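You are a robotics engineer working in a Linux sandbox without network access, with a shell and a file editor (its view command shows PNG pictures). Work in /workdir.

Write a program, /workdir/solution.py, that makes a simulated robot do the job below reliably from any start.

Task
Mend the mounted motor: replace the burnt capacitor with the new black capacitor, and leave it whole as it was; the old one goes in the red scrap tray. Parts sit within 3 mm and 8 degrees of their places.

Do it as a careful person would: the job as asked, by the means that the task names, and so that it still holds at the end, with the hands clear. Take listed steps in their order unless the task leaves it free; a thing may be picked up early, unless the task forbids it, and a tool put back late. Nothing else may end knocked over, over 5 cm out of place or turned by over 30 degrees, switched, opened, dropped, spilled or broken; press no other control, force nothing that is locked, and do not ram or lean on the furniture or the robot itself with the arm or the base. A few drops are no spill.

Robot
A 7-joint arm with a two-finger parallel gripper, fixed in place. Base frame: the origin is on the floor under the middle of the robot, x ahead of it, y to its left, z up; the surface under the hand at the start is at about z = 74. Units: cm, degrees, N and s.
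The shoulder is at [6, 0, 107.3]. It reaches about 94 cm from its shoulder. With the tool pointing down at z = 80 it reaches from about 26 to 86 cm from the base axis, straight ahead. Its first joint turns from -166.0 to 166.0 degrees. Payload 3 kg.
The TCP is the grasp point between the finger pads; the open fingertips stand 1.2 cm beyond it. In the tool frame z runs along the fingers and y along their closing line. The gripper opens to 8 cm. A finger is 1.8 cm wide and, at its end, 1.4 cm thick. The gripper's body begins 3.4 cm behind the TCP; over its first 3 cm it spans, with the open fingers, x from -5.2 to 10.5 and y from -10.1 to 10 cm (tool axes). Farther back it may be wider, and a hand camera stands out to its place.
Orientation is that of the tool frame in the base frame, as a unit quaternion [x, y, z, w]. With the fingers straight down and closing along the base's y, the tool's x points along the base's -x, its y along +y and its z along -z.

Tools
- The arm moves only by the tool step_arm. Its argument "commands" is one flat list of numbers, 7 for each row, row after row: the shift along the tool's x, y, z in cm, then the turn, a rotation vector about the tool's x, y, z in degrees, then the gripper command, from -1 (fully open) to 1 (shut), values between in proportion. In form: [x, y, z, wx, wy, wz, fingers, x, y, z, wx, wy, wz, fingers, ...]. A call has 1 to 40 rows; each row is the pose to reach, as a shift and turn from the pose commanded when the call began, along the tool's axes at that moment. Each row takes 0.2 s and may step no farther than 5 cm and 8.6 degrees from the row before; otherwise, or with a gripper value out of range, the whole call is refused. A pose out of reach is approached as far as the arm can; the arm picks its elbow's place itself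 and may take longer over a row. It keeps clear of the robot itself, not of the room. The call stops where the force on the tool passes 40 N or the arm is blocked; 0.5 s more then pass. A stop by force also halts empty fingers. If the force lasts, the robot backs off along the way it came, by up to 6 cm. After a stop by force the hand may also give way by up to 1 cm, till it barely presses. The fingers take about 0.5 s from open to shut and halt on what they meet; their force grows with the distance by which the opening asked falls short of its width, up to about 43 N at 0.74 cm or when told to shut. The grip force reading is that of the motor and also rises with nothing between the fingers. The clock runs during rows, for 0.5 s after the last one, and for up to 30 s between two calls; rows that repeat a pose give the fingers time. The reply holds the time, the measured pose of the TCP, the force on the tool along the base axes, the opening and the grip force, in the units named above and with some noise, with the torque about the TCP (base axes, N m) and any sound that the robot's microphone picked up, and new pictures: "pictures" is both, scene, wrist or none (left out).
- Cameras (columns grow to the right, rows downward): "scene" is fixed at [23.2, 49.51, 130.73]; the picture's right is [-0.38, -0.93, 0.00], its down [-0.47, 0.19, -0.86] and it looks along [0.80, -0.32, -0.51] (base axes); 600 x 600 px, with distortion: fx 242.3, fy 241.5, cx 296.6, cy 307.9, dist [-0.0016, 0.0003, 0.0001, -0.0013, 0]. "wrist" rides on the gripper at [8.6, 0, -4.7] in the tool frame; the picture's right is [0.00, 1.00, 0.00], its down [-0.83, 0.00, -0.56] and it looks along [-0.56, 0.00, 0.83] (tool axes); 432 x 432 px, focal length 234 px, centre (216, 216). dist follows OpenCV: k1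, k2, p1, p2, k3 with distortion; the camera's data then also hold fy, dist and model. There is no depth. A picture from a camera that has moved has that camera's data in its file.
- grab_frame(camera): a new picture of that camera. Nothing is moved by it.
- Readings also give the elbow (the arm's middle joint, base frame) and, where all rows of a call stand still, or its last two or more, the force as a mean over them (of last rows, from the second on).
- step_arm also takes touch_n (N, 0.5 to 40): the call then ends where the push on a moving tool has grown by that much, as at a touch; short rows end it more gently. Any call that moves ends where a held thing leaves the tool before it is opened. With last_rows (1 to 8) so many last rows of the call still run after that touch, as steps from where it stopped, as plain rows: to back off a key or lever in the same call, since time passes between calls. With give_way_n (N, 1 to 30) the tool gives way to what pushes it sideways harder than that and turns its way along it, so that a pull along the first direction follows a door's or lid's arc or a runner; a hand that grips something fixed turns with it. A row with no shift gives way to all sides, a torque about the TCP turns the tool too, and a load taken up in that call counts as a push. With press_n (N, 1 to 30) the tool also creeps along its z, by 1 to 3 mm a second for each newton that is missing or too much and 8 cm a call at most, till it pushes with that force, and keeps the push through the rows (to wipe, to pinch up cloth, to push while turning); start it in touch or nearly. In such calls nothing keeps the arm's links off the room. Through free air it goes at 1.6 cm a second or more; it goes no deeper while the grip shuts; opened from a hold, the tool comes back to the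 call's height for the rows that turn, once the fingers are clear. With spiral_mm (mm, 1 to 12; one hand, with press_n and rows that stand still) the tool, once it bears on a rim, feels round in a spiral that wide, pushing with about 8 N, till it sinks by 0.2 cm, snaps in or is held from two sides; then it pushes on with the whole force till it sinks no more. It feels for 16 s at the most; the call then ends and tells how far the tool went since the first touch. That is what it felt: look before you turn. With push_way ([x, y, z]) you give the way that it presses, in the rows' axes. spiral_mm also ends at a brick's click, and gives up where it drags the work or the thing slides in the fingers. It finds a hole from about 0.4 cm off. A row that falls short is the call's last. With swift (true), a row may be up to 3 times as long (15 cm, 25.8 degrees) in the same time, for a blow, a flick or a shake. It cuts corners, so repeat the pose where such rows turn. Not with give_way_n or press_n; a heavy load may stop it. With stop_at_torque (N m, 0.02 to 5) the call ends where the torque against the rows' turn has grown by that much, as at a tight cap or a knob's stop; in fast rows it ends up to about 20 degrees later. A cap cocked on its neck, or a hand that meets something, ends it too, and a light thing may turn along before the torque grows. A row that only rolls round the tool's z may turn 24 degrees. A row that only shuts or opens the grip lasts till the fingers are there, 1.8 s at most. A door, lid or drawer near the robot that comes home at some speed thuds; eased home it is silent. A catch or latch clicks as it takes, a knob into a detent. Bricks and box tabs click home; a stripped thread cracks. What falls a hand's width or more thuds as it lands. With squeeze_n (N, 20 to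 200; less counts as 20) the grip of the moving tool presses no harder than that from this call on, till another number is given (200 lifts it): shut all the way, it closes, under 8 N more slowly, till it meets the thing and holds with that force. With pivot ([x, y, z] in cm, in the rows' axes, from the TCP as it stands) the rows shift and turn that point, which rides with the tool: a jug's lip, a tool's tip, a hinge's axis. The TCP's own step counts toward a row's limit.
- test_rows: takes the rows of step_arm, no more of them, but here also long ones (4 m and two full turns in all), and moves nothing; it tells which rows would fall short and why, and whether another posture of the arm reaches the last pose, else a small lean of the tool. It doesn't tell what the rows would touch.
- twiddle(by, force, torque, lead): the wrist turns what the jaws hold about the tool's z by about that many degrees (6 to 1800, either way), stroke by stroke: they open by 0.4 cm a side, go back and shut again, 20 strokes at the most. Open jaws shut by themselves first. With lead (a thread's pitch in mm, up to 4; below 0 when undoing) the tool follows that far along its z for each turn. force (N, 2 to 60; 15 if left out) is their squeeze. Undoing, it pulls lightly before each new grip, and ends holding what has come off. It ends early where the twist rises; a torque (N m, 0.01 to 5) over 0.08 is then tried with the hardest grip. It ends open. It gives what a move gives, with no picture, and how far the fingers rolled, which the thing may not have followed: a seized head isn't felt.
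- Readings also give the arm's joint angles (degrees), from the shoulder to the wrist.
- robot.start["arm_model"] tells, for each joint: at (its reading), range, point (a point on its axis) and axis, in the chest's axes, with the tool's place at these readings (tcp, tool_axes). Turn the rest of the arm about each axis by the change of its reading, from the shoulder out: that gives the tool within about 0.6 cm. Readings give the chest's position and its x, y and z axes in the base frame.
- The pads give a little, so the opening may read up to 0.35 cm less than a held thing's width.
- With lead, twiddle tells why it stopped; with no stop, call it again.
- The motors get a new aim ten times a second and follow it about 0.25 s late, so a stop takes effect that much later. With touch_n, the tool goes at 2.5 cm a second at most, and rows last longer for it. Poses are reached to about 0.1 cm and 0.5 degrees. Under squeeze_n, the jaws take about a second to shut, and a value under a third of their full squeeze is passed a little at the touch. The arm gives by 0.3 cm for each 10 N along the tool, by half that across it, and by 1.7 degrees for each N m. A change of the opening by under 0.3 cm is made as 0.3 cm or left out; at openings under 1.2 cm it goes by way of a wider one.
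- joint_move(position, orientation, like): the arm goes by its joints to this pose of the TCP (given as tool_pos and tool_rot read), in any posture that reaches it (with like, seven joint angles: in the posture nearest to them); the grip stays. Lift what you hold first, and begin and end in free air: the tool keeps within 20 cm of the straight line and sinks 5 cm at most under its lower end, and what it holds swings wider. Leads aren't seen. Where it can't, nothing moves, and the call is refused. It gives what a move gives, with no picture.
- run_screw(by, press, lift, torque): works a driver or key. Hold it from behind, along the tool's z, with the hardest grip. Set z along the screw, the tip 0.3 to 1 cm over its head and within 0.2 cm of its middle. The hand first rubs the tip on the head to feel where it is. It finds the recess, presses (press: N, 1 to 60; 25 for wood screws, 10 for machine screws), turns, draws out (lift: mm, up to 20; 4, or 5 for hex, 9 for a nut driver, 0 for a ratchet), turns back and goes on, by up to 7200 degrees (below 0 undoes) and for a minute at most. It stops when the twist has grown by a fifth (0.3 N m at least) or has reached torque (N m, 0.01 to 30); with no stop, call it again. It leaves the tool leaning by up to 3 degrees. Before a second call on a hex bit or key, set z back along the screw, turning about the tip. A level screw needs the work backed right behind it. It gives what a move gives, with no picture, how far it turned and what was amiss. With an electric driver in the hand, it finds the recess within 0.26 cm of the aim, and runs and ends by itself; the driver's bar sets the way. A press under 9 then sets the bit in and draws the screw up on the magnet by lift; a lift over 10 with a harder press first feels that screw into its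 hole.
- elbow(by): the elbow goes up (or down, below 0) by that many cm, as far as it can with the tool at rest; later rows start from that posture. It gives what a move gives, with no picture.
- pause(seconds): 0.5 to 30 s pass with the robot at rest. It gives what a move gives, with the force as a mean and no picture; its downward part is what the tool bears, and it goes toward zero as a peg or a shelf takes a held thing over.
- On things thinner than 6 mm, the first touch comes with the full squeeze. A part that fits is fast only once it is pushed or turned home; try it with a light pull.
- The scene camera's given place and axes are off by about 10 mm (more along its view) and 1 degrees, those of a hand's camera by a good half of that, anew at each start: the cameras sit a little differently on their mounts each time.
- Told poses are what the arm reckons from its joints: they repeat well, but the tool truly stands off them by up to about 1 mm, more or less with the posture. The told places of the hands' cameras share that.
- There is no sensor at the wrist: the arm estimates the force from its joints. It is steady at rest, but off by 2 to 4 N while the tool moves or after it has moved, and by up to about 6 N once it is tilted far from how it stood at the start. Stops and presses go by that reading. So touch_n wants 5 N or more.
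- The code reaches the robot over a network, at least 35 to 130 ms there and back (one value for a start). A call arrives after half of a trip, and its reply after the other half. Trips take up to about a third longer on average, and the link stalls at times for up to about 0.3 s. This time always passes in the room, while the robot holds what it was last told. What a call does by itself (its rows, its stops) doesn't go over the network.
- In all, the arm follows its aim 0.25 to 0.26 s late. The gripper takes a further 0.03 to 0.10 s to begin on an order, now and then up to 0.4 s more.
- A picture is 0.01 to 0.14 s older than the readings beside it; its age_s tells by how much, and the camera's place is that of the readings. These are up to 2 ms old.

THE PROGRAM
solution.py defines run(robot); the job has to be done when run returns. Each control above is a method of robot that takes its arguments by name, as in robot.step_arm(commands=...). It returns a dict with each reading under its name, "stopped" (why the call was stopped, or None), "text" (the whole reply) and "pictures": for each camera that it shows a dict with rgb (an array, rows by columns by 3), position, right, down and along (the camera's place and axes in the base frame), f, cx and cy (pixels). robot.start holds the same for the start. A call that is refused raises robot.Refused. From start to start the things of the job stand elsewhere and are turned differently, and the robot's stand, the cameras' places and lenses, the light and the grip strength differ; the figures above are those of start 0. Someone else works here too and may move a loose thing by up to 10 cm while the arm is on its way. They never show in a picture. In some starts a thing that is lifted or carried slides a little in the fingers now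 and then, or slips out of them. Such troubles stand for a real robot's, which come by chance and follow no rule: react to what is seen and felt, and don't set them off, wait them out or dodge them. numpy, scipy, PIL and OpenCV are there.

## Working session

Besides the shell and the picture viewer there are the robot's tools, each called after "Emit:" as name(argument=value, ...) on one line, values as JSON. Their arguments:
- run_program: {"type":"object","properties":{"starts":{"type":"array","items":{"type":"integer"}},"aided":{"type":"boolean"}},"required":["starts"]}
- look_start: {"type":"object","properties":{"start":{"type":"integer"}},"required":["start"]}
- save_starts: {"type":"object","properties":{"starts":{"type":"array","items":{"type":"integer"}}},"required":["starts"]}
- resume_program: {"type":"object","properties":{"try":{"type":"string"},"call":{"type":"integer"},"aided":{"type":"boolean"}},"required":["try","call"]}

Start 0 reads:
t: 0.0
tool_pos: [45.67, 17.61, 103.98]
tool_rot: [0.0, 1.0, 0.0, 0.0]
ft_force: [0.0, 0.0, 0.0]
torque: [0.0, 0.0, 0.0]
gripper_width: 7.99
finger_force: 0.1
joint angles: [23.8, -17.4, 0.1, 142.4, 0.0, 55.0, 23.9]
elbow: [4.5, -0.61, 139.89]
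chest position: [-0.01, 0.0, 107.31]
chest axes: [[1.0, 0.0004, 0.0], [-0.0004, 1.0, 0.0], [0.0, 0.0, 1.0]]
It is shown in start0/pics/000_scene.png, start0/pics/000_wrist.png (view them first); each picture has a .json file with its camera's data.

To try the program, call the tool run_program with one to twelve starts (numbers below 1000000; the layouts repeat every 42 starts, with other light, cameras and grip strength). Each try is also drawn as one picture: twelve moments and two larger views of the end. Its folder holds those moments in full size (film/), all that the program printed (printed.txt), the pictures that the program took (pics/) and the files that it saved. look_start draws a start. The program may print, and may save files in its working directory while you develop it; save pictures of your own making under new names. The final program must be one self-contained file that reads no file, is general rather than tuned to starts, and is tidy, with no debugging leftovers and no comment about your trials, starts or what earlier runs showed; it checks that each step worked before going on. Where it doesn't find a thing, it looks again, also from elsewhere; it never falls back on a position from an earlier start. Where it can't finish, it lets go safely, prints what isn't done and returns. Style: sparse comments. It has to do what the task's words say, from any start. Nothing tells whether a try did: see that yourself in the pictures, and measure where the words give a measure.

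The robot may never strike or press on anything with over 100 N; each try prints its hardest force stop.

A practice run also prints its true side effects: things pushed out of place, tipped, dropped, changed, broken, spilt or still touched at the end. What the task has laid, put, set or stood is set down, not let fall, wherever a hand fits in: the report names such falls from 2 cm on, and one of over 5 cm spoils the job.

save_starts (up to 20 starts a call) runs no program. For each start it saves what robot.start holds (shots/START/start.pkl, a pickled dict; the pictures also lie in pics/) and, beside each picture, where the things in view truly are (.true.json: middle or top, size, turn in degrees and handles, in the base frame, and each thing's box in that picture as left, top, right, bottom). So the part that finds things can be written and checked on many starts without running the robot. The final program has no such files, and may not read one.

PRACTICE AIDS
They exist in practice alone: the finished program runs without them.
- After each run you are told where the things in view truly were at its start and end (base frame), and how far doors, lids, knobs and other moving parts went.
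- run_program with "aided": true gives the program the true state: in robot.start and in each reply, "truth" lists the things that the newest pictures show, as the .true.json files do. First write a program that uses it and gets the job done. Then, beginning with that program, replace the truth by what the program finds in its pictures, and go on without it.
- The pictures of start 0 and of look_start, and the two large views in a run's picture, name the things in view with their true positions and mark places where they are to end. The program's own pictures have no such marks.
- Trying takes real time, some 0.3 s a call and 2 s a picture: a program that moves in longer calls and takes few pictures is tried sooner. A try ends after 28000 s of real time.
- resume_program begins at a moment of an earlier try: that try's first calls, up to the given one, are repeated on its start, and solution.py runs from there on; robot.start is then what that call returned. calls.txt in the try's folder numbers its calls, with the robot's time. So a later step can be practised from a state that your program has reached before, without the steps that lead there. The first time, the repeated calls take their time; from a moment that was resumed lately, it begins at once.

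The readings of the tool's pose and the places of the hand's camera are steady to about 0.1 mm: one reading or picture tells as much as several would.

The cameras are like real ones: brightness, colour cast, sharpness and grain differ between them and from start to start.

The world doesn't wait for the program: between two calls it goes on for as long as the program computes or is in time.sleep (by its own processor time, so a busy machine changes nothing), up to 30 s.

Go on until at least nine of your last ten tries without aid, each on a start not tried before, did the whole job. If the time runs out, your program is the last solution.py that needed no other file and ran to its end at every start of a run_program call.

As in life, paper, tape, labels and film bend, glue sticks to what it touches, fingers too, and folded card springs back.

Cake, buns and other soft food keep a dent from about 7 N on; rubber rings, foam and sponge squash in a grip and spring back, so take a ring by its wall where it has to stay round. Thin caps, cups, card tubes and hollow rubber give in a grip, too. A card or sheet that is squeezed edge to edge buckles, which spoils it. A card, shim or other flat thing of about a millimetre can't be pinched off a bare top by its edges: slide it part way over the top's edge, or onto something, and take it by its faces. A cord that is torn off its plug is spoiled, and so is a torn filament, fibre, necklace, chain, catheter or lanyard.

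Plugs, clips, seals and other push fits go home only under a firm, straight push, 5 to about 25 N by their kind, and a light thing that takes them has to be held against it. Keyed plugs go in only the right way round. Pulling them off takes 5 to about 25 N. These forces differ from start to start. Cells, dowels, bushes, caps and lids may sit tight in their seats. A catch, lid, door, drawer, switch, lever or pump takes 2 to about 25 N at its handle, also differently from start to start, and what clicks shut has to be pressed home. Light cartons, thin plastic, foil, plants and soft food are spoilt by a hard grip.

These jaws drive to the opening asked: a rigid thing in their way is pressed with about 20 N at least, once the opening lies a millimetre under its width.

```bash
cd /workdir; ls -laR . | head -50; cat start0/pics/*.json; nproc; python3 -c "import cv2, scipy, numpy; print(cv2.__version__, scipy.__version__, numpy.__version__)"
```

```text
.:
total 16
drwxr-xr-x  4 agent agent 4096 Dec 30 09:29 .
drwxr-xr-x 22 root  root  4096 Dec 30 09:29 ..
drwxr-xr-x  2 agent agent 4096 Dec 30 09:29 pics
drwxr-xr-x  3 agent agent 4096 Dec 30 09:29 start0

./pics:
total 8
drwxr-xr-x 2 agent agent 4096 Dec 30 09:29 .
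drwxr-xr-x 4 agent agent 4096 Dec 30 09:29 ..

./start0:
total 12
drwxr-xr-x 3 agent agent 4096 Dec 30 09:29 .
drwxr-xr-x 4 agent agent 4096 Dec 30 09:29 ..
drwxr-xr-x 2 agent agent 4096 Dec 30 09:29 pics

./start0/pics:
total 768
drwxr-xr-x 2 agent agent   4096 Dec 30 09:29 .
drwxr-xr-x 3 agent agent   4096 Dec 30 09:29 ..
-rw-r--r-- 1 agent agent    274 Jan  1  1970 000_scene.json
-rw-r--r-- 1 agent agent 464536 Jan  1  1970 000_scene.png
-rw-r--r-- 1 agent agent    192 Jan  1  1970 000_wrist.json
-rw-r--r-- 1 agent agent 302181 Jan  1  1970 000_wrist.png
{"position": [23.2, 49.51, 130.73], "right": [-0.3773, -0.9261, 0.0], "down": [-0.4716, 0.1921, -0.8606], "along": [0.797, -0.3247, -0.5093], "f": 242.3, "cx": 296.6, "cy": 307.9, "fy": 241.5, "dist": [-0.0016, 0.0003, 0.0001, -0.0013, 0], "model": "radial", "age_s": 0.051}{"position": [37.14, 17.64, 108.68], "right": [0.0005, 1.0, -0.0007], "down": [0.8273, -0.0, 0.5617], "along": [0.5617, -0.0008, -0.8273], "f": 233.9, "cx": 216.0, "cy": 216.0, "age_s": 0.039}2
4.12.0 1.16.1 2.3.5
```

View /workdir/start0/pics/000_scene.png

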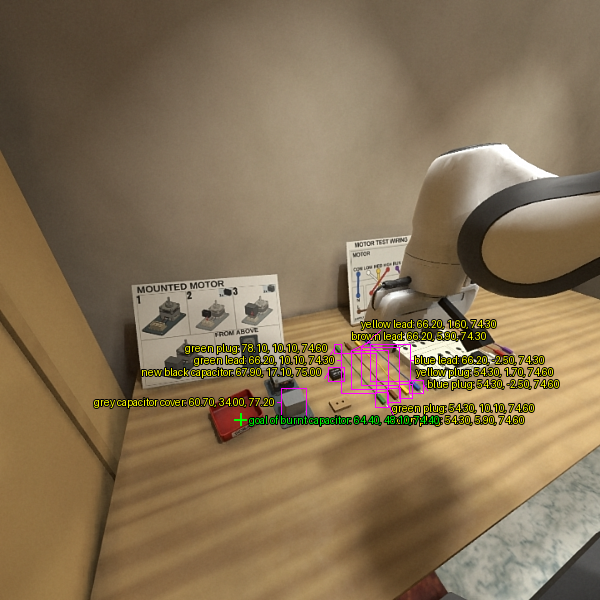

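View /workdir/start0/pics/000_wrist.png

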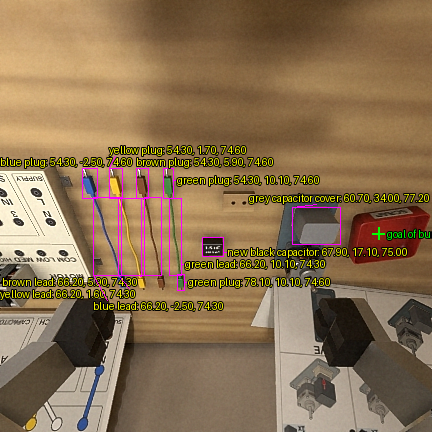

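Emit:
save_starts(starts=[0,1,2,3,4,5,6,7,8,9,10,11,12,13,14,15,16,17,18,19])

```text
shots/0: start.pkl, pics/000_scene.true.json, pics/000_wrist.true.json
shots/1: start.pkl, pics/000_scene.true.json, pics/000_wrist.true.json
shots/2: start.pkl, pics/000_scene.true.json, pics/000_wrist.true.json
shots/3: start.pkl, pics/000_scene.true.json, pics/000_wrist.true.json
shots/4: start.pkl, pics/000_scene.true.json, pics/000_wrist.true.json
shots/5: start.pkl, pics/000_scene.true.json, pics/000_wrist.true.json
shots/6: start.pkl, pics/000_scene.true.json, pics/000_wrist.true.json
shots/7: start.pkl, pics/000_scene.true.json, pics/000_wrist.true.json
shots/8: start.pkl, pics/000_scene.true.json, pics/000_wrist.true.json
shots/9: start.pkl, pics/000_scene.true.json, pics/000_wrist.true.json
shots/10: start.pkl, pics/000_scene.true.json, pics/000_wrist.true.json
shots/11: start.pkl, pics/000_scene.true.json, pics/000_wrist.true.json
shots/12: start.pkl, pics/000_scene.true.json, pics/000_wrist.true.json
shots/13: start.pkl, pics/000_scene.true.json, pics/000_wrist.true.json
shots/14: start.pkl, pics/000_scene.true.json, pics/000_wrist.true.json
shots/15: start.pkl, pics/000_scene.true.json, pics/000_wrist.true.json
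shots/16: start.pkl, pics/000_scene.true.json, pics/000_wrist.true.json
shots/17: start.pkl, pics/000_scene.true.json, pics/000_wrist.true.json
shots/18: start.pkl, pics/000_scene.true.json, pics/000_wrist.true.json
shots/19: start.pkl, pics/000_scene.true.json, pics/000_wrist.true.json
```

Emit:
look_start(start=1)

```text
t: 0.0
tool_pos: [41.75, 24.83, 103.58]
tool_rot: [-0.001, 1.0, 0.001, 0.001]
ft_force: [0.0, 0.0, 0.0]
torque: [0.0, 0.0, 0.0]
gripper_width: 8.01
finger_force: 0.1
joint angles: [34.7, -17.0, 0.1, 142.6, 0.1, 54.2, 34.7]
elbow: [4.89, -0.8, 139.89]
chest position: [0.0, -0.01, 107.3]
chest axes: [[1.0, 0.0, 0.0], [0.0, 1.0, 0.0], [0.0, 0.0, 1.0]]
pictures: runs/002_start1/pics/000_scene.png, runs/002_start1/pics/000_wrist.png
```

```bash
cd /workdir; ls -R shots/0 runs; cat shots/0/pics/000_scene.true.json; echo; cat shots/0/pics/000_wrist.true.json; python3 -c "
import pickle
d=pickle.load(open('shots/0/start.pkl','rb'))
for k,v in d.items():
    if k=='pictures':
        for c,p in v.items(): print(c,{a:(b if a!='rgb' else b.shape) for a,b in p.items()})
    else: print(k,v)
"
```

```text
runs:
002_start1

runs/002_start1:
pics

runs/002_start1/pics:
000_scene.json
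000_scene.png
000_wrist.json
000_wrist.png

shots/0:
pics
start.pkl

shots/0/pics:
000_scene.json
000_scene.png
000_scene.true.json
000_wrist.json
000_wrist.png
000_wrist.true.json
{"time_s": 0.0, "things": [{"name": "new black capacitor", "centre": [67.9, 17.1, 75.0], "size": [3.8, 2.0, 3.9], "yaw": -90.0, "tilt": 90, "foot_top_z": [74.0, 76.0], "box": [328, 367, 344, 381]}, {"name": "grey capacitor cover", "centre": [60.7, 34.0, 77.2], "size": [5.6, 4.0, 4.7], "yaw": -90.0, "tilt": 0, "foot_top_z": [74.8, 79.5], "box": [281, 388, 306, 418]}, {"name": "scrap tray", "top": [64.4, 48.1, 74.4], "size": [10.4, 9.4], "yaw": -79.0}, {"name": "green plug", "centre": [54.3, 10.1, 74.6], "size": [1.2, 1.2, 5.0], "yaw": 90.0, "tilt": 90, "foot_top_z": [74.0, 75.2], "box": [375, 392, 388, 407]}, {"name": "brown plug", "centre": [54.3, 5.9, 74.6], "size": [1.2, 1.2, 5.0], "yaw": 90.0, "tilt": 90, "foot_top_z": [74.0, 75.2], "box": [387, 388, 400, 402]}, {"name": "yellow plug", "centre": [54.3, 1.7, 74.6], "size": [1.2, 1.2, 5.0], "yaw": 90.0, "tilt": 90, "foot_top_z": [74.0, 75.2], "box": [399, 384, 412, 398]}, {"name": "blue plug", "centre": [54.3, -2.5, 74.6], "size": [1.2, 1.2, 5.0], "yaw": 90.0, "tilt": 90, "foot_top_z": [74.0, 75.2], "box": [409, 380, 423, 393]}, {"name": "green lead", "centre": [66.2, 10.1, 74.3], "corners": [[56.6, 10.1, 74.6], [56.6, 10.1, 74.6], [75.8, 10.1, 74.6], [75.8, 10.1, 74.6]], "top_z": 74.6, "box": [341, 353, 376, 393]}, {"name": "brown lead", "centre": [66.2, 5.9, 74.3], "corners": [[56.6, 5.9, 74.6], [56.6, 5.9, 74.6], [75.8, 5.9, 74.6], [75.8, 5.9, 74.6]], "top_z": 74.6, "box": [351, 350, 388, 389]}, {"name": "yellow lead", "centre": [66.2, 1.6, 74.3], "corners": [[56.6, 1.7, 74.6], [56.6, 1.7, 74.6], [75.8, 1.7, 74.6], [75.8, 1.7, 74.6]], "top_z":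 74.6, "box": [361, 347, 399, 385]}, {"name": "blue lead", "centre": [66.2, -2.5, 74.3], "corners": [[56.6, -2.5, 74.6], [56.6, -2.5, 74.6], [75.8, -2.5, 74.6], [75.8, -2.5, 74.6]], "top_z": 74.6, "box": [370, 344, 410, 381]}, {"name": "green plug", "centre": [78.1, 10.1, 74.6], "size": [1.2, 1.2, 5.0], "yaw": 90.0, "tilt": 90, "foot_top_z": [74.0, 75.2], "box": [334, 344, 341, 353]}]}
{"time_s": 0.0, "things": [{"name": "new black capacitor", "centre": [67.9, 17.1, 75.0], "size": [3.8, 2.0, 3.9], "yaw": -90.0, "tilt": 90, "foot_top_z": [74.0, 76.0], "box": [202, 237, 223, 256]}, {"name": "grey capacitor cover", "centre": [60.7, 34.0, 77.2], "size": [5.6, 4.0, 4.7], "yaw": -90.0, "tilt": 0, "foot_top_z": [74.8, 79.5], "box": [292, 207, 340, 244]}, {"name": "scrap tray", "top": [64.4, 48.1, 74.4], "size": [10.4, 9.4], "yaw": -79.0}, {"name": "green plug", "centre": [54.3, 10.1, 74.6], "size": [1.2, 1.2, 5.0], "yaw": 90.0, "tilt": 90, "foot_top_z": [74.0, 75.2], "box": [163, 168, 173, 198]}, {"name": "brown plug", "centre": [54.3, 5.9, 74.6], "size": [1.2, 1.2, 5.0], "yaw": 90.0, "tilt": 90, "foot_top_z": [74.0, 75.2], "box": [136, 168, 148, 198]}, {"name": "yellow plug", "centre": [54.3, 1.7, 74.6], "size": [1.2, 1.2, 5.0], "yaw": 90.0, "tilt": 90, "foot_top_z": [74.0, 75.2], "box": [109, 168, 122, 198]}, {"name": "blue plug", "centre": [54.3, -2.5, 74.6], "size": [1.2, 1.2, 5.0], "yaw": 90.0, "tilt": 90, "foot_top_z": [74.0, 75.2], "box": [82, 168, 97, 198]}, {"name": "green lead", "centre": [66.2, 10.1, 74.3], "corners": [[56.6, 10.1, 74.6], [56.6, 10.1, 74.6], [75.8, 10.1, 74.6], [75.8, 10.1, 74.6]], "top_z": 74.6, "box": [169, 198, 181, 275]}, {"name": "brown lead", "centre": [66.2, 5.9, 74.3], "corners": [[56.6, 5.9, 74.6], [56.6, 5.9, 74.6], [75.8, 5.9, 74.6], [75.8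, 5.9, 74.6]], "top_z": 74.6, "box": [144, 197, 161, 275]}, {"name": "yellow lead", "centre": [66.2, 1.6, 74.3], "corners": [[56.6, 1.7, 74.6], [56.6, 1.7, 74.6], [75.8, 1.7, 74.6], [75.8, 1.7, 74.6]], "top_z": 74.6, "box": [118, 198, 141, 275]}, {"name": "blue lead", "centre": [66.2, -2.5, 74.3], "corners": [[56.6, -2.5, 74.6], [56.6, -2.5, 74.6], [75.8, -2.5, 74.6], [75.8, -2.5, 74.6]], "top_z": 74.6, "box": [93, 197, 121, 275]}, {"name": "green plug", "centre": [78.1, 10.1, 74.6], "size": [1.2, 1.2, 5.0], "yaw": 90.0, "tilt": 90, "foot_top_z": [74.0, 75.2], "box": [177, 274, 184, 290]}]}stopped None
text t: 0.0
tool_pos: [45.67, 17.61, 103.98]
tool_rot: [0.0, 1.0, 0.0, 0.0]
ft_force: [0.0, 0.0, 0.0]
torque: [0.0, 0.0, 0.0]
gripper_width: 7.99
finger_force: 0.1
joint angles: [23.8, -17.4, 0.1, 142.4, 0.0, 55.0, 23.9]
elbow: [4.5, -0.61, 139.89]
chest position: [-0.01, 0.0, 107.31]
chest axes: [[1.0, 0.0004, 0.0], [-0.0004, 1.0, 0.0], [0.0, 0.0, 1.0]]
t 0.0
tool_pos [45.67, 17.61, 103.98]
tool_rot [0.0, 1.0, 0.0, 0.0]
ft_force [0.0, 0.0, 0.0]
torque [0.0, 0.0, 0.0]
gripper_width 7.99
finger_force 0.1
joint angles [23.8, -17.4, 0.1, 142.4, 0.0, 55.0, 23.9]
elbow [4.5, -0.61, 139.89]
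chest position [-0.01, 0.0, 107.31]
chest axes [[1.0, 0.0004, 0.0], [-0.0004, 1.0, 0.0], [0.0, 0.0, 1.0]]
scene {'position': array([ 23.2 ,  49.51, 130.73]), 'right': array([-0.3773, -0.9261,  0.    ]), 'down': array([-0.4716,  0.1921, -0.8606]), 'along': array([ 0.797 , -0.3247, -0.5093]), 'f': 242.3, 'cx': 296.6, 'cy': 307.9, 'fy': 241.5, 'dist': array([-0.0016,  0.0003,  0.0001, -0.0013,  0.    ]), 'model': 'radial', 'age_s': 0.051, 'rgb': (600, 600, 3)}
wrist {'position': array([ 37.14,  17.64, 108.68]), 'right': array([ 5.e-04,  1.e+00, -7.e-04]), 'down': array([ 0.8273, -0.    ,  0.5617]), 'along': array([ 5.617e-01, -8.000e-04, -8.273e-01]), 'f': 233.9, 'cx': 216.0, 'cy': 216.0, 'age_s': 0.039, 'rgb': (432, 432, 3)}
arm_model {'at': [23.79, -17.44, 0.12, 142.4, 0.03, 55.0, 23.9], 'range': [[-164.0, 164.0], [-99.0, 99.0], [-164.0, 164.0], [6.0, 174.0], [-164.0, 164.0], [-33.0, 179.0], [-209.0, 119.0]], 'point': [[6.0, 0.0, 0.0], [6.0, 0.0, 0.0], [-2.66, -3.82, 30.15], [4.53, -0.63, 32.62], [37.62, 14.03, 17.37], [37.62, 14.03, 17.37], [45.68, 17.6, 6.68]], 'axis': [[0.0, 0.0, 1.0], [-0.4035, 0.915, 0.0], [-0.2742, -0.1209, 0.9541], [-0.4053, 0.9142, -0.0006], [0.7493, 0.3318, -0.5731], [-0.405, 0.9143, -0.0002], [0.0006, 0.0001, -1.0]], 'slides': [False, False, False, False, False, False, False], 'tcp': [45.68, 17.6, -3.32], 'tool_axes': [[-1.0, 0.0002, -0.0006], [0.0002, 1.0, 0.0001], [0.0006, 0.0001, -1.0]]}
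```

View /workdir/runs/002_start1/pics/000_scene.png

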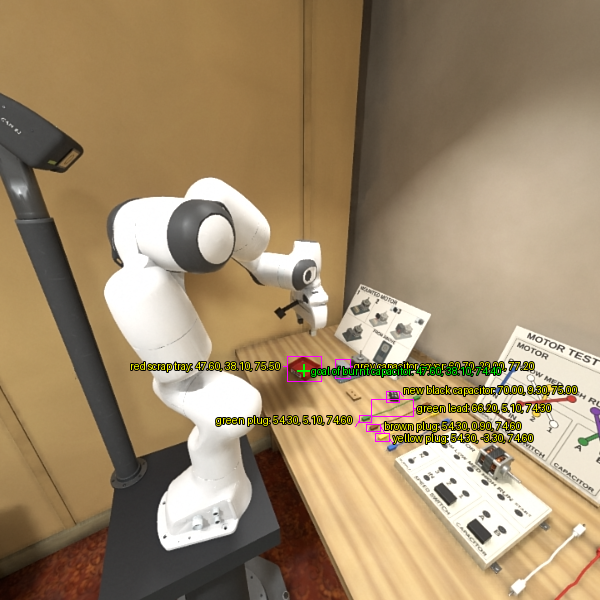

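View /workdir/runs/002_start1/pics/000_wrist.png

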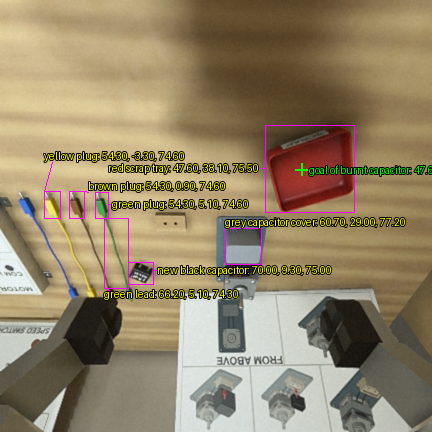

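```bash
cd /workdir; mkdir -p tmp; cat > mont.py <<'E'
import pickle, numpy as np, cv2, sys, json
def mont(ims, cols):
    h=max(i.shape[0] for i in ims); w=max(i.shape[1] for i in ims)
    rows=(len(ims)+cols-1)//cols
    M=np.zeros((rows*h,cols*w,3),np.uint8)
    for k,i in enumerate(ims):
        M[k//cols*h:k//cols*h+i.shape[0],k%cols*w:k%cols*w+i.shape[1]]=i
    return M
if __name__=='__main__':
    ims=[]
    for s in range(20):
        d=pickle.load(open(f'shots/{s}/start.pkl','rb'))
        im=d['pictures']['wrist']['rgb'][...,::-1].copy()
        cv2.putText(im,str(s),(5,20),0,0.7,(0,255,0),2)
        ims.append(im)
        T={}
        for c in ('scene','wrist'):
            for t in json.load(open(f'shots/{s}/pics/000_{c}.true.json'))['things']:
                if 'plug' in t['name'] or 'lead' in t['name']: continue
                T[t['name']]=t
        print(s,d['tool_pos'],d['pictures']['scene']['position'])
        for n,t in T.items(): print('    ',n,t.get('centre',t.get('top')),t.get('size'),t.get('yaw'),t.get('tilt'))
    cv2.imwrite('tmp/m1.png',mont(ims[:12],4))
    cv2.imwrite('tmp/m2.png',mont(ims[12:],4))
E
python3 mont.py
```

```text
0 [45.67, 17.61, 103.98] [ 23.2   49.51 130.73]
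     new black capacitor [67.9, 17.1, 75.0] [3.8, 2.0, 3.9] -90.0 90
     grey capacitor cover [60.7, 34.0, 77.2] [5.6, 4.0, 4.7] -90.0 0
     scrap tray [64.4, 48.1, 74.4] [10.4, 9.4] -79.0 None
1 [41.75, 24.83, 103.58] [  5.56 -48.74 146.98]
     new black capacitor [70.0, 9.3, 75.0] [3.8, 2.0, 3.9] 58.0 90
     grey capacitor cover [60.7, 29.0, 77.2] [5.6, 4.0, 4.7] -90.0 0
     scrap tray [47.6, 38.1, 74.4] [10.4, 9.4] -69.0 None
     red scrap tray [47.6, 38.1, 75.5] [11.0, 10.0, 3.0] -69.0 0
2 [34.75, 32.26, 110.18] [  6.06  49.22 130.76]
     new black capacitor [46.6, 30.9, 75.0] [3.8, 2.0, 3.9] 157.0 90
     grey capacitor cover [60.7, 34.0, 77.2] [5.6, 4.0, 4.7] -90.0 0
     scrap tray [58.8, 49.7, 74.4] [10.4, 9.4] -87.0 None
3 [44.47, 27.05, 107.52] [ 22.9   49.41 130.44]
     new black capacitor [49.8, 36.3, 75.0] [3.8, 2.0, 3.9] 166.0 90
     grey capacitor cover [60.7, 39.0, 77.2] [5.6, 4.0, 4.7] -90.0 0
     scrap tray [61.4, 51.6, 74.4] [10.4, 9.4] -67.0 None
     red scrap tray [61.4, 51.6, 75.5] [11.0, 10.0, 3.0] -67.0 0
4 [51.32, -14.68, 107.33] [ 22.9  -63.79 131.35]
     new black capacitor [73.8, 28.1, 75.2] [3.8, 2.0, 3.9] -170.0 81
     grey capacitor cover [65.7, 34.0, 77.2] [5.6, 4.0, 4.7] -90.0 0
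5 [38.01, 1.27, 107.93] [  6.16  49.58 130.62]
     new black capacitor [41.9, 33.9, 75.0] [3.8, 2.0, 3.9] -81.0 90
     grey capacitor cover [60.7, 34.0, 77.2] [5.6, 4.0, 4.7] -90.0 0
     scrap tray [64.4, 51.0, 74.4] [10.4, 9.4] -89.0 None
6 [42.21, -5.07, 108.62] [  6.05  49.63 130.48]
     new black capacitor [79.3, 24.5, 75.0] [3.8, 2.0, 3.9] 53.0 90
     grey capacitor cover [70.7, 34.0, 77.2] [5.6, 4.0, 4.7] -90.0 0
     scrap tray [64.7, 48.9, 74.4] [10.4, 9.4] -71.0 None
7 [49.73, -8.1, 111.31] [ 22.96  49.26 130.6 ]
     new black capacitor [42.1, 27.8, 75.0] [3.8, 2.0, 3.9] -58.0 90
     grey capacitor cover [60.7, 34.0, 77.2] [5.6, 4.0, 4.7] -90.0 0
     scrap tray [68.2, 48.1, 74.4] [10.4, 9.4] -97.0 None
8 [19.4, 45.38, 112.31] [ 39.88  50.37 146.04]
     new black capacitor [51.4, 22.5, 75.0] [3.8, 2.0, 3.9] 120.0 90
     grey capacitor cover [60.7, 24.0, 77.2] [5.6, 4.0, 4.7] -90.0 0
     scrap tray [56.6, 37.3, 74.4] [10.4, 9.4] -92.0 None
9 [21.11, 41.37, 111.67] [ 40.05 -48.92 146.54]
     new black capacitor [71.4, 13.2, 75.0] [3.8, 2.0, 3.9] 160.0 90
     grey capacitor cover [65.7, 24.0, 77.2] [5.6, 4.0, 4.7] -90.0 0
     scrap tray [49.6, 32.6, 74.4] [10.4, 9.4] -175.0 None
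10 [41.6, -7.03, 112.44] [ 22.88  49.11 130.65]
     new black capacitor [65.4, 29.3, 75.0] [3.8, 2.0, 3.9] 129.0 90
     grey capacitor cover [60.7, 39.0, 77.2] [5.6, 4.0, 4.7] -90.0 0
     scrap tray [66.2, 52.9, 74.4] [10.4, 9.4] -122.0 None
11 [48.04, 27.25, 109.55] [  6.2   49.69 130.63]
     new black capacitor [55.0, 33.2, 75.2] [3.8, 2.0, 3.9] 72.0 83
     grey capacitor cover [60.7, 34.0, 77.2] [5.6, 4.0, 4.7] -90.0 0
     scrap tray [56.2, 45.6, 74.4] [10.4, 9.4] -78.0 None
     red scrap tray [56.2, 45.6, 75.5] [11.0, 10.0, 3.0] -78.0 0
12 [18.68, 45.08, 106.88] [ 22.58  49.66 146.15]
     new black capacitor [50.6, 11.5, 75.0] [3.8, 2.0, 3.9] -127.0 90
     grey capacitor cover [60.7, 29.0, 77.2] [5.6, 4.0, 4.7] -90.0 0
     scrap tray [64.8, 43.4, 74.4] [10.4, 9.4] -93.0 None
13 [14.58, 41.59, 107.9] [ 22.03  49.32 130.15]
     new black capacitor [45.6, 34.0, 75.0] [3.8, 2.0, 3.9] -53.0 90
     grey capacitor cover [60.7, 34.0, 77.2] [5.6, 4.0, 4.7] -90.0 0
     scrap tray [64.8, 51.3, 74.4] [10.4, 9.4] -84.0 None
14 [49.13, 15.79, 103.38] [  6.32  49.65 130.96]
     new black capacitor [48.1, 40.6, 75.0] [3.8, 2.0, 3.9] -60.0 90
     grey capacitor cover [60.7, 39.0, 77.2] [5.6, 4.0, 4.7] -90.0 0
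     scrap tray [76.2, 27.6, 74.4] [10.4, 9.4] 6.0 None
     red scrap tray [76.2, 27.6, 75.5] [11.0, 10.0, 3.0] 6.0 0
15 [21.06, 49.77, 112.11] [ 39.83  49.92 146.  ]
     new black capacitor [53.8, 26.4, 75.0] [3.8, 2.0, 3.9] -14.0 90
     grey capacitor cover [65.7, 29.0, 77.2] [5.6, 4.0, 4.7] -90.0 0
     scrap tray [61.5, 44.7, 74.4] [10.4, 9.4] -69.0 None
16 [36.99, -7.25, 108.67] [  6.09  49.31 130.73]
     new black capacitor [52.8, 20.0, 75.0] [3.8, 2.0, 3.9] -133.0 90
     grey capacitor cover [65.7, 29.0, 77.2] [5.6, 4.0, 4.7] -90.0 0
     scrap tray [68.6, 42.2, 74.4] [10.4, 9.4] -121.0 None
17 [28.96, -38.61, 112.12] [ 40.04 -63.74 130.66]
     new black capacitor [54.3, -32.4, 75.0] [3.8, 2.0, 3.9] 12.0 90
     grey capacitor cover [67.0, -33.0, 77.2] [5.6, 4.0, 4.7] -135.0 0
     scrap tray [75.2, -21.0, 74.4] [10.4, 9.4] -110.0 None
18 [42.91, 22.71, 108.7] [ 22.94  49.46 146.45]
     new black capacitor [72.2, 20.3, 75.0] [3.8, 2.0, 3.9] 105.0 90
     grey capacitor cover [60.7, 34.0, 77.2] [5.6, 4.0, 4.7] -90.0 0
     scrap tray [58.5, 46.4, 74.4] [10.4, 9.4] -82.0 None
     red scrap tray [58.5, 46.4, 75.5] [11.0, 10.0, 3.0] -82.0 0
19 [42.28, 23.88, 107.88] [ 40.09  49.55 146.06]
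     new black capacitor [69.1, 29.0, 75.3] [3.8, 2.0, 3.9] 162.0 98
     grey capacitor cover [60.7, 24.0, 77.2] [5.6, 4.0, 4.7] -90.0 0
     scrap tray [56.5, 40.1, 74.4] [10.4, 9.4] -71.0 None
     red scrap tray [56.5, 40.1, 75.5] [11.0, 10.0, 3.0] -71.0 0
```

View /workdir/tmp/m1.png

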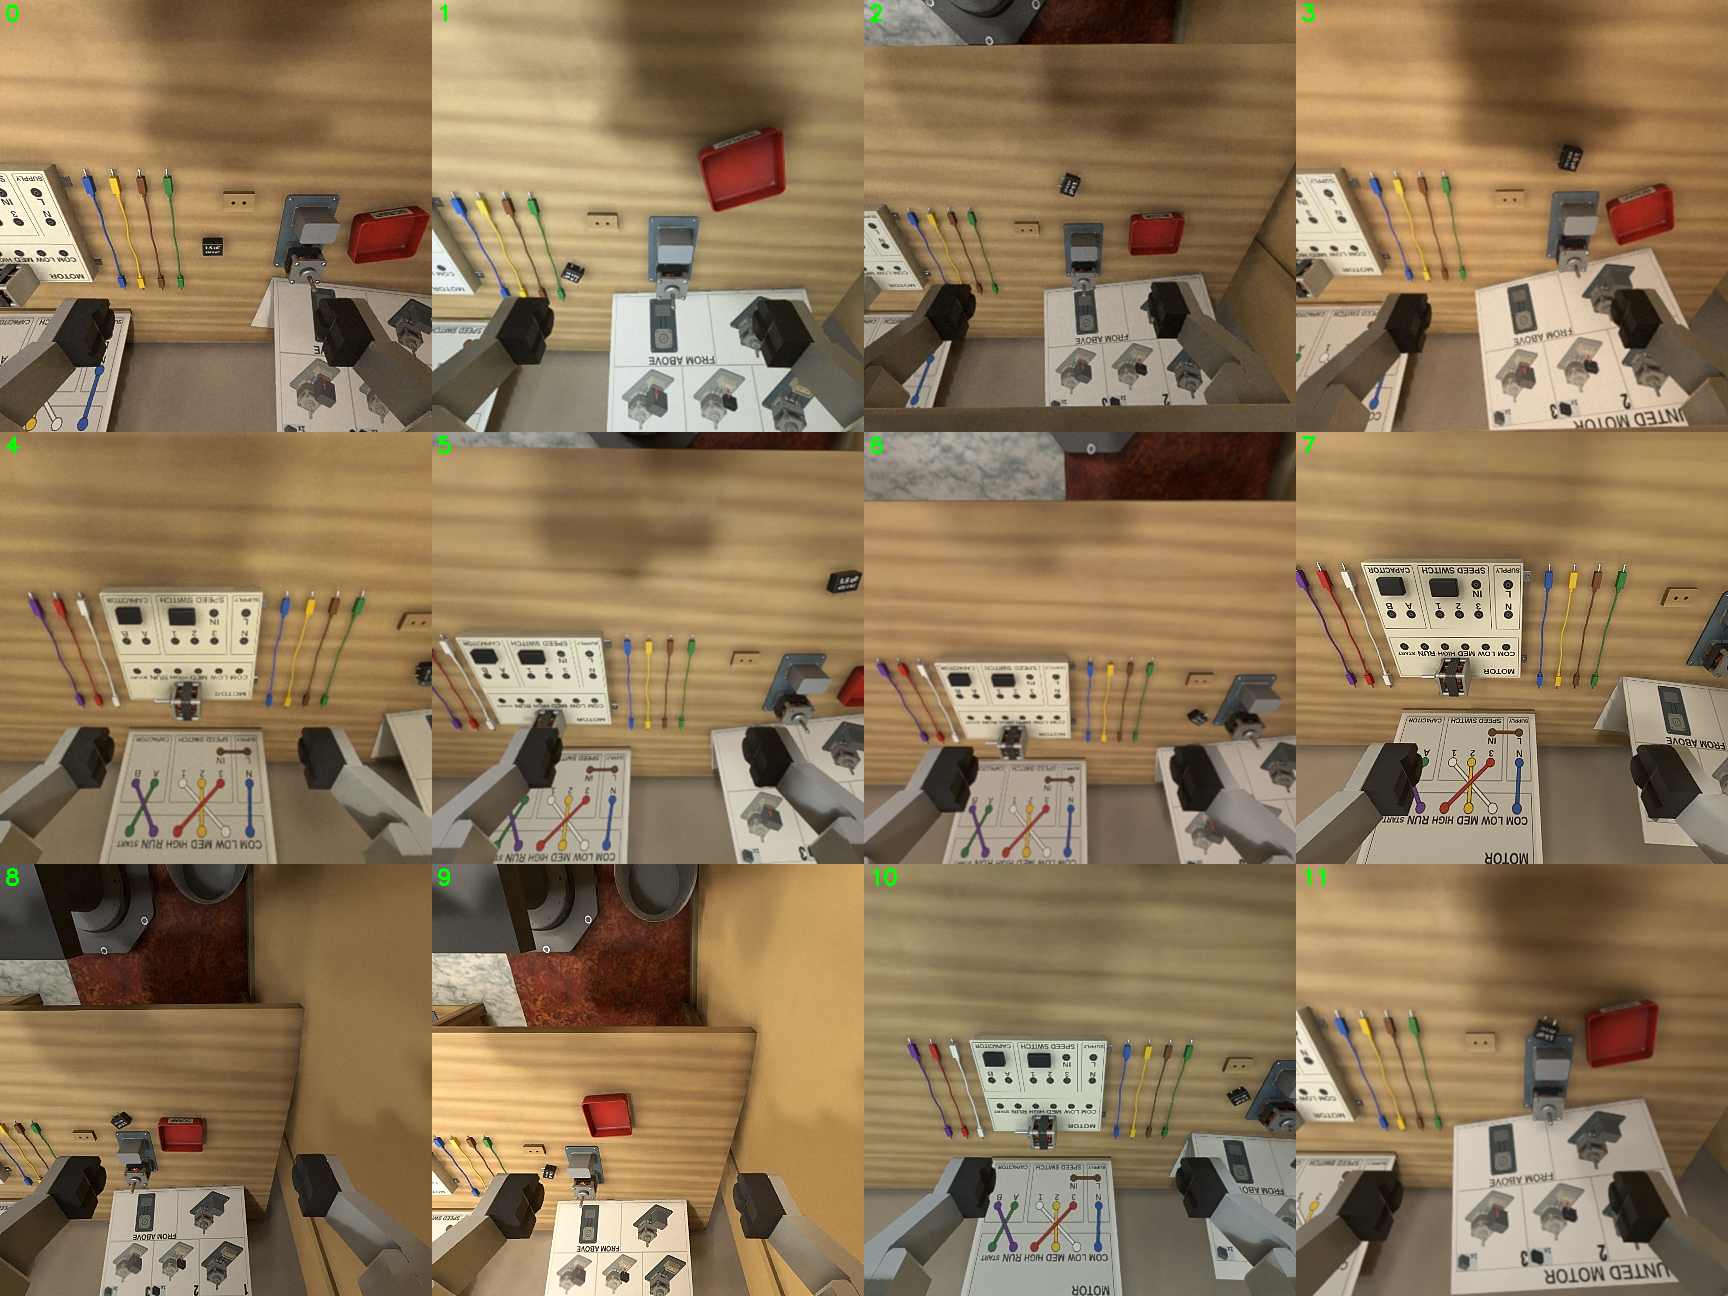

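Emit:
save_starts(starts=[20,21,22,23,24,25,26,27,28,29,30,31])

```text
shots/20: start.pkl, pics/000_scene.true.json, pics/000_wrist.true.json
shots/21: start.pkl, pics/000_scene.true.json, pics/000_wrist.true.json
shots/22: start.pkl, pics/000_scene.true.json, pics/000_wrist.true.json
shots/23: start.pkl, pics/000_scene.true.json, pics/000_wrist.true.json
shots/24: start.pkl, pics/000_scene.true.json, pics/000_wrist.true.json
shots/25: start.pkl, pics/000_scene.true.json, pics/000_wrist.true.json
shots/26: start.pkl, pics/000_scene.true.json, pics/000_wrist.true.json
shots/27: start.pkl, pics/000_scene.true.json, pics/000_wrist.true.json
shots/28: start.pkl, pics/000_scene.true.json, pics/000_wrist.true.json
shots/29: start.pkl, pics/000_scene.true.json, pics/000_wrist.true.json
shots/30: start.pkl, pics/000_scene.true.json, pics/000_wrist.true.json
shots/31: start.pkl, pics/000_scene.true.json, pics/000_wrist.true.json
```

View /workdir/tmp/m2.png

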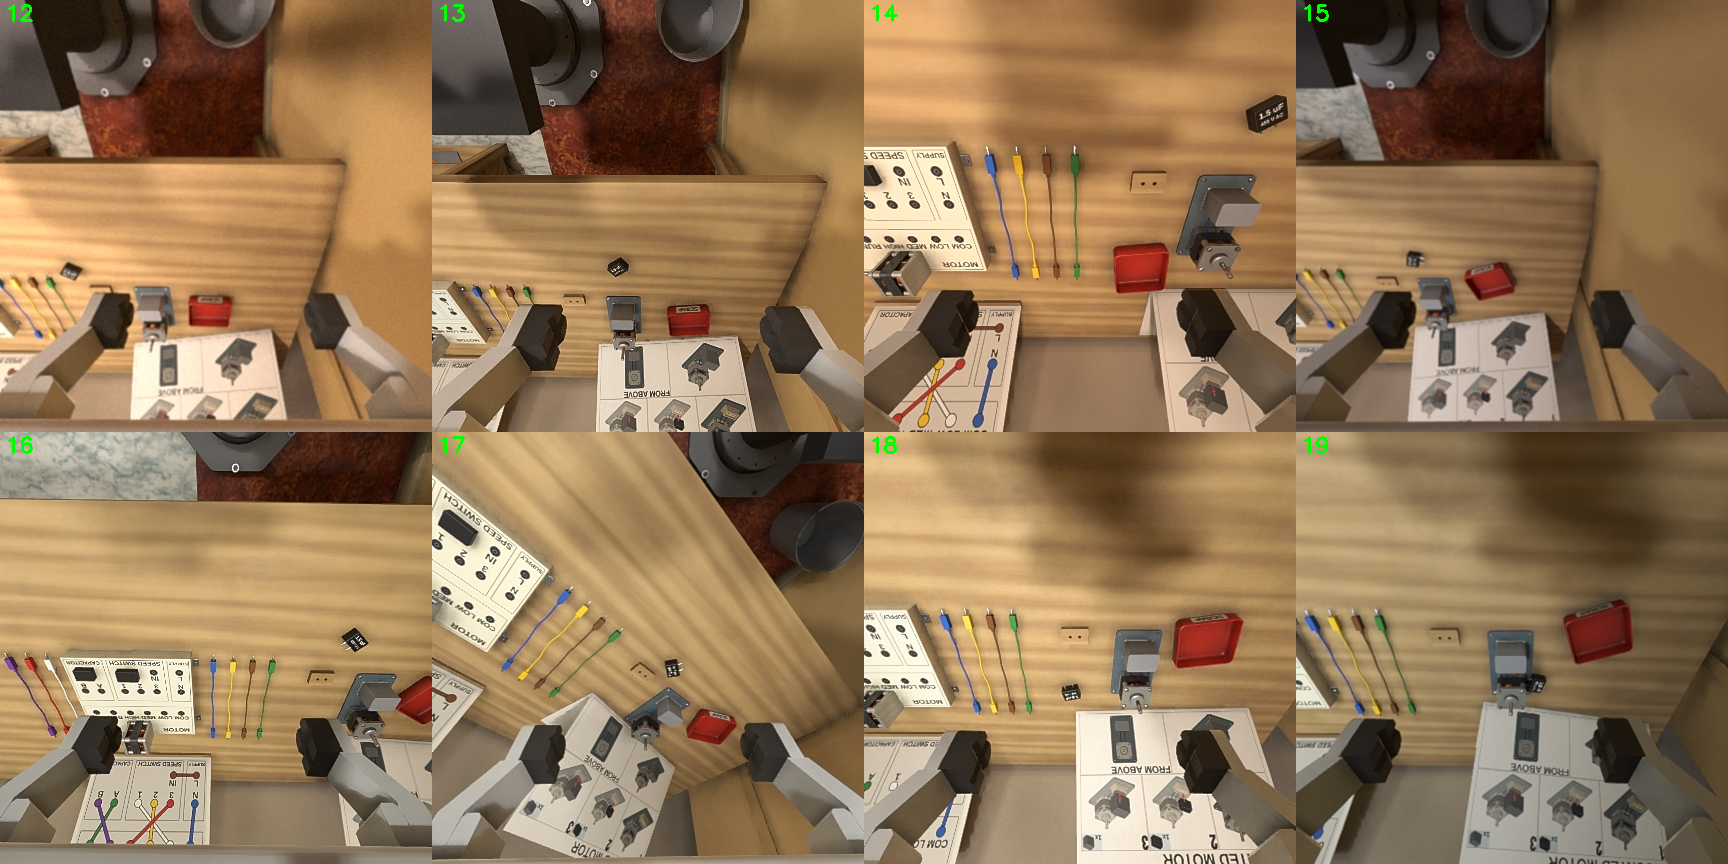

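```bash
cd /workdir; cat > tmp/m3.py <<'E'
import sys; sys.path.insert(0,'.')
from mont import *
ims=[]
for s in range(20,32):
    d=pickle.load(open(f'shots/{s}/start.pkl','rb'))
    im=d['pictures']['wrist']['rgb'][...,::-1].copy()
    cv2.putText(im,str(s),(5,20),0,0.7,(0,255,0),2)
    ims.append(im)
    T={}
    for c in ('scene','wrist'):
        for t in json.load(open(f'shots/{s}/pics/000_{c}.true.json'))['things']:
            if 'plug' in t['name'] or 'lead' in t['name'] or 'red scrap' in t['name']: continue
            T[t['name']]=t
    print(s,d['tool_pos'],d['tool_rot'],d['pictures']['scene']['position'], d['pictures']['wrist']['f'], [k for k in d['pictures']['wrist'] if k in('dist','fy')])
    for n,t in T.items(): print('    ',n,t.get('centre',t.get('top')),t.get('yaw'),t.get('tilt'))
cv2.imwrite('tmp/m3.png',mont(ims,4))
E
python3 tmp/m3.py
```

```text
20 [47.82, 8.19, 108.66] [0.001, 1.0, 0.0, 0.0] [ 40.4   49.11 130.35] 233.9 []
     new black capacitor [44.0, 18.2, 75.0] -116.0 90
     grey capacitor cover [60.7, 34.0, 77.2] -90.0 0
     scrap tray [56.8, 47.0, 74.4] -70.0 None
21 [48.26, 4.04, 107.83] [0.0, 1.0, 0.0, 0.0] [  5.83 -48.75 131.56] 233.9 []
     new black capacitor [51.5, 30.0, 75.0] -100.0 90
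     grey capacitor cover [70.7, 29.0, 77.2] -90.0 0
     scrap tray [72.7, 40.7, 74.4] -87.0 None
22 [2.95, 38.44, 103.05] [0.001, 1.0, 0.0, -0.001] [ 39.15  65.11 146.26] 233.9 []
     new black capacitor [41.2, 58.0, 75.0] 26.0 90
     grey capacitor cover [33.0, 59.9, 77.2] -45.0 0
     scrap tray [23.1, 75.9, 74.4] -45.0 None
23 [42.2, 1.49, 103.2] [0.0, 1.0, 0.0, 0.0] [ 22.68  49.17 130.44] 233.9 []
     new black capacitor [52.7, 25.7, 75.0] -94.0 90
     grey capacitor cover [60.7, 29.0, 77.2] -90.0 0
     scrap tray [58.3, 44.2, 74.4] -57.0 None
24 [30.61, 46.86, 108.94] [0.001, 1.0, 0.0, 0.0] [  5.49 -48.82 146.79] 233.9 []
     new black capacitor [62.7, 5.2, 75.0] -70.0 90
     grey capacitor cover [70.7, 24.0, 77.2] -90.0 0
     scrap tray [51.0, 26.5, 74.4] -162.0 None
25 [42.06, 20.49, 106.94] [0.001, 1.0, 0.0, 0.0] [ 40.38  49.03 130.4 ] 233.9 []
     new black capacitor [70.2, 12.8, 75.0] 111.0 90
     grey capacitor cover [60.7, 24.0, 77.2] -90.0 0
     scrap tray [62.9, 40.3, 74.4] -104.0 None
26 [42.88, -12.52, 112.76] [-0.002, 1.0, 0.0, 0.0] [ 22.82  49.19 130.62] 233.9 []
     new black capacitor [54.9, 14.9, 75.0] -8.0 90
     grey capacitor cover [60.7, 34.0, 77.2] -90.0 0
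     scrap tray [44.0, 38.6, 74.4] 143.0 None
27 [23.39, 41.81, 109.23] [0.0, 1.0, 0.0, 0.0] [ 39.49  49.85 130.09] 233.9 []
     new black capacitor [48.9, 12.6, 75.0] 95.0 90
     grey capacitor cover [60.7, 29.0, 77.2] -90.0 0
     scrap tray [54.2, 44.1, 74.4] -114.0 None
28 [45.41, -17.04, 110.69] [0.0, 1.0, 0.0, 0.0] [  6.07 -48.98 131.17] 233.9 []
     new black capacitor [54.7, 20.3, 75.0] -145.0 90
     grey capacitor cover [70.7, 24.0, 77.2] -90.0 0
     scrap tray [69.9, 41.7, 74.4] -103.0 None
29 [45.38, 4.14, 104.59] [-0.001, 1.0, 0.0, 0.0] [  6.2   49.22 131.  ] 233.9 []
     new black capacitor [75.8, 14.8, 75.0] -113.0 90
     grey capacitor cover [70.7, 29.0, 77.2] -90.0 0
     scrap tray [68.6, 41.1, 74.4] -113.0 None
30 [39.09, 12.51, 112.15] [0.0, 1.0, 0.0, 0.0] [  6.13  49.29 130.8 ] 233.9 []
     new black capacitor [53.6, 38.2, 75.0] -72.0 90
     grey capacitor cover [65.7, 29.0, 77.2] -90.0 0
     scrap tray [69.8, 40.5, 74.4] -83.0 None
31 [45.32, -11.8, 103.7] [-0.001, 1.0, 0.0, 0.0] [ 22.92  49.2  146.62] 233.9 []
     new black capacitor [56.0, 35.8, 75.0] -7.0 90
     grey capacitor cover [65.7, 34.0, 77.2] -90.0 0
     scrap tray [67.5, 44.8, 74.4] -86.0 None
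```

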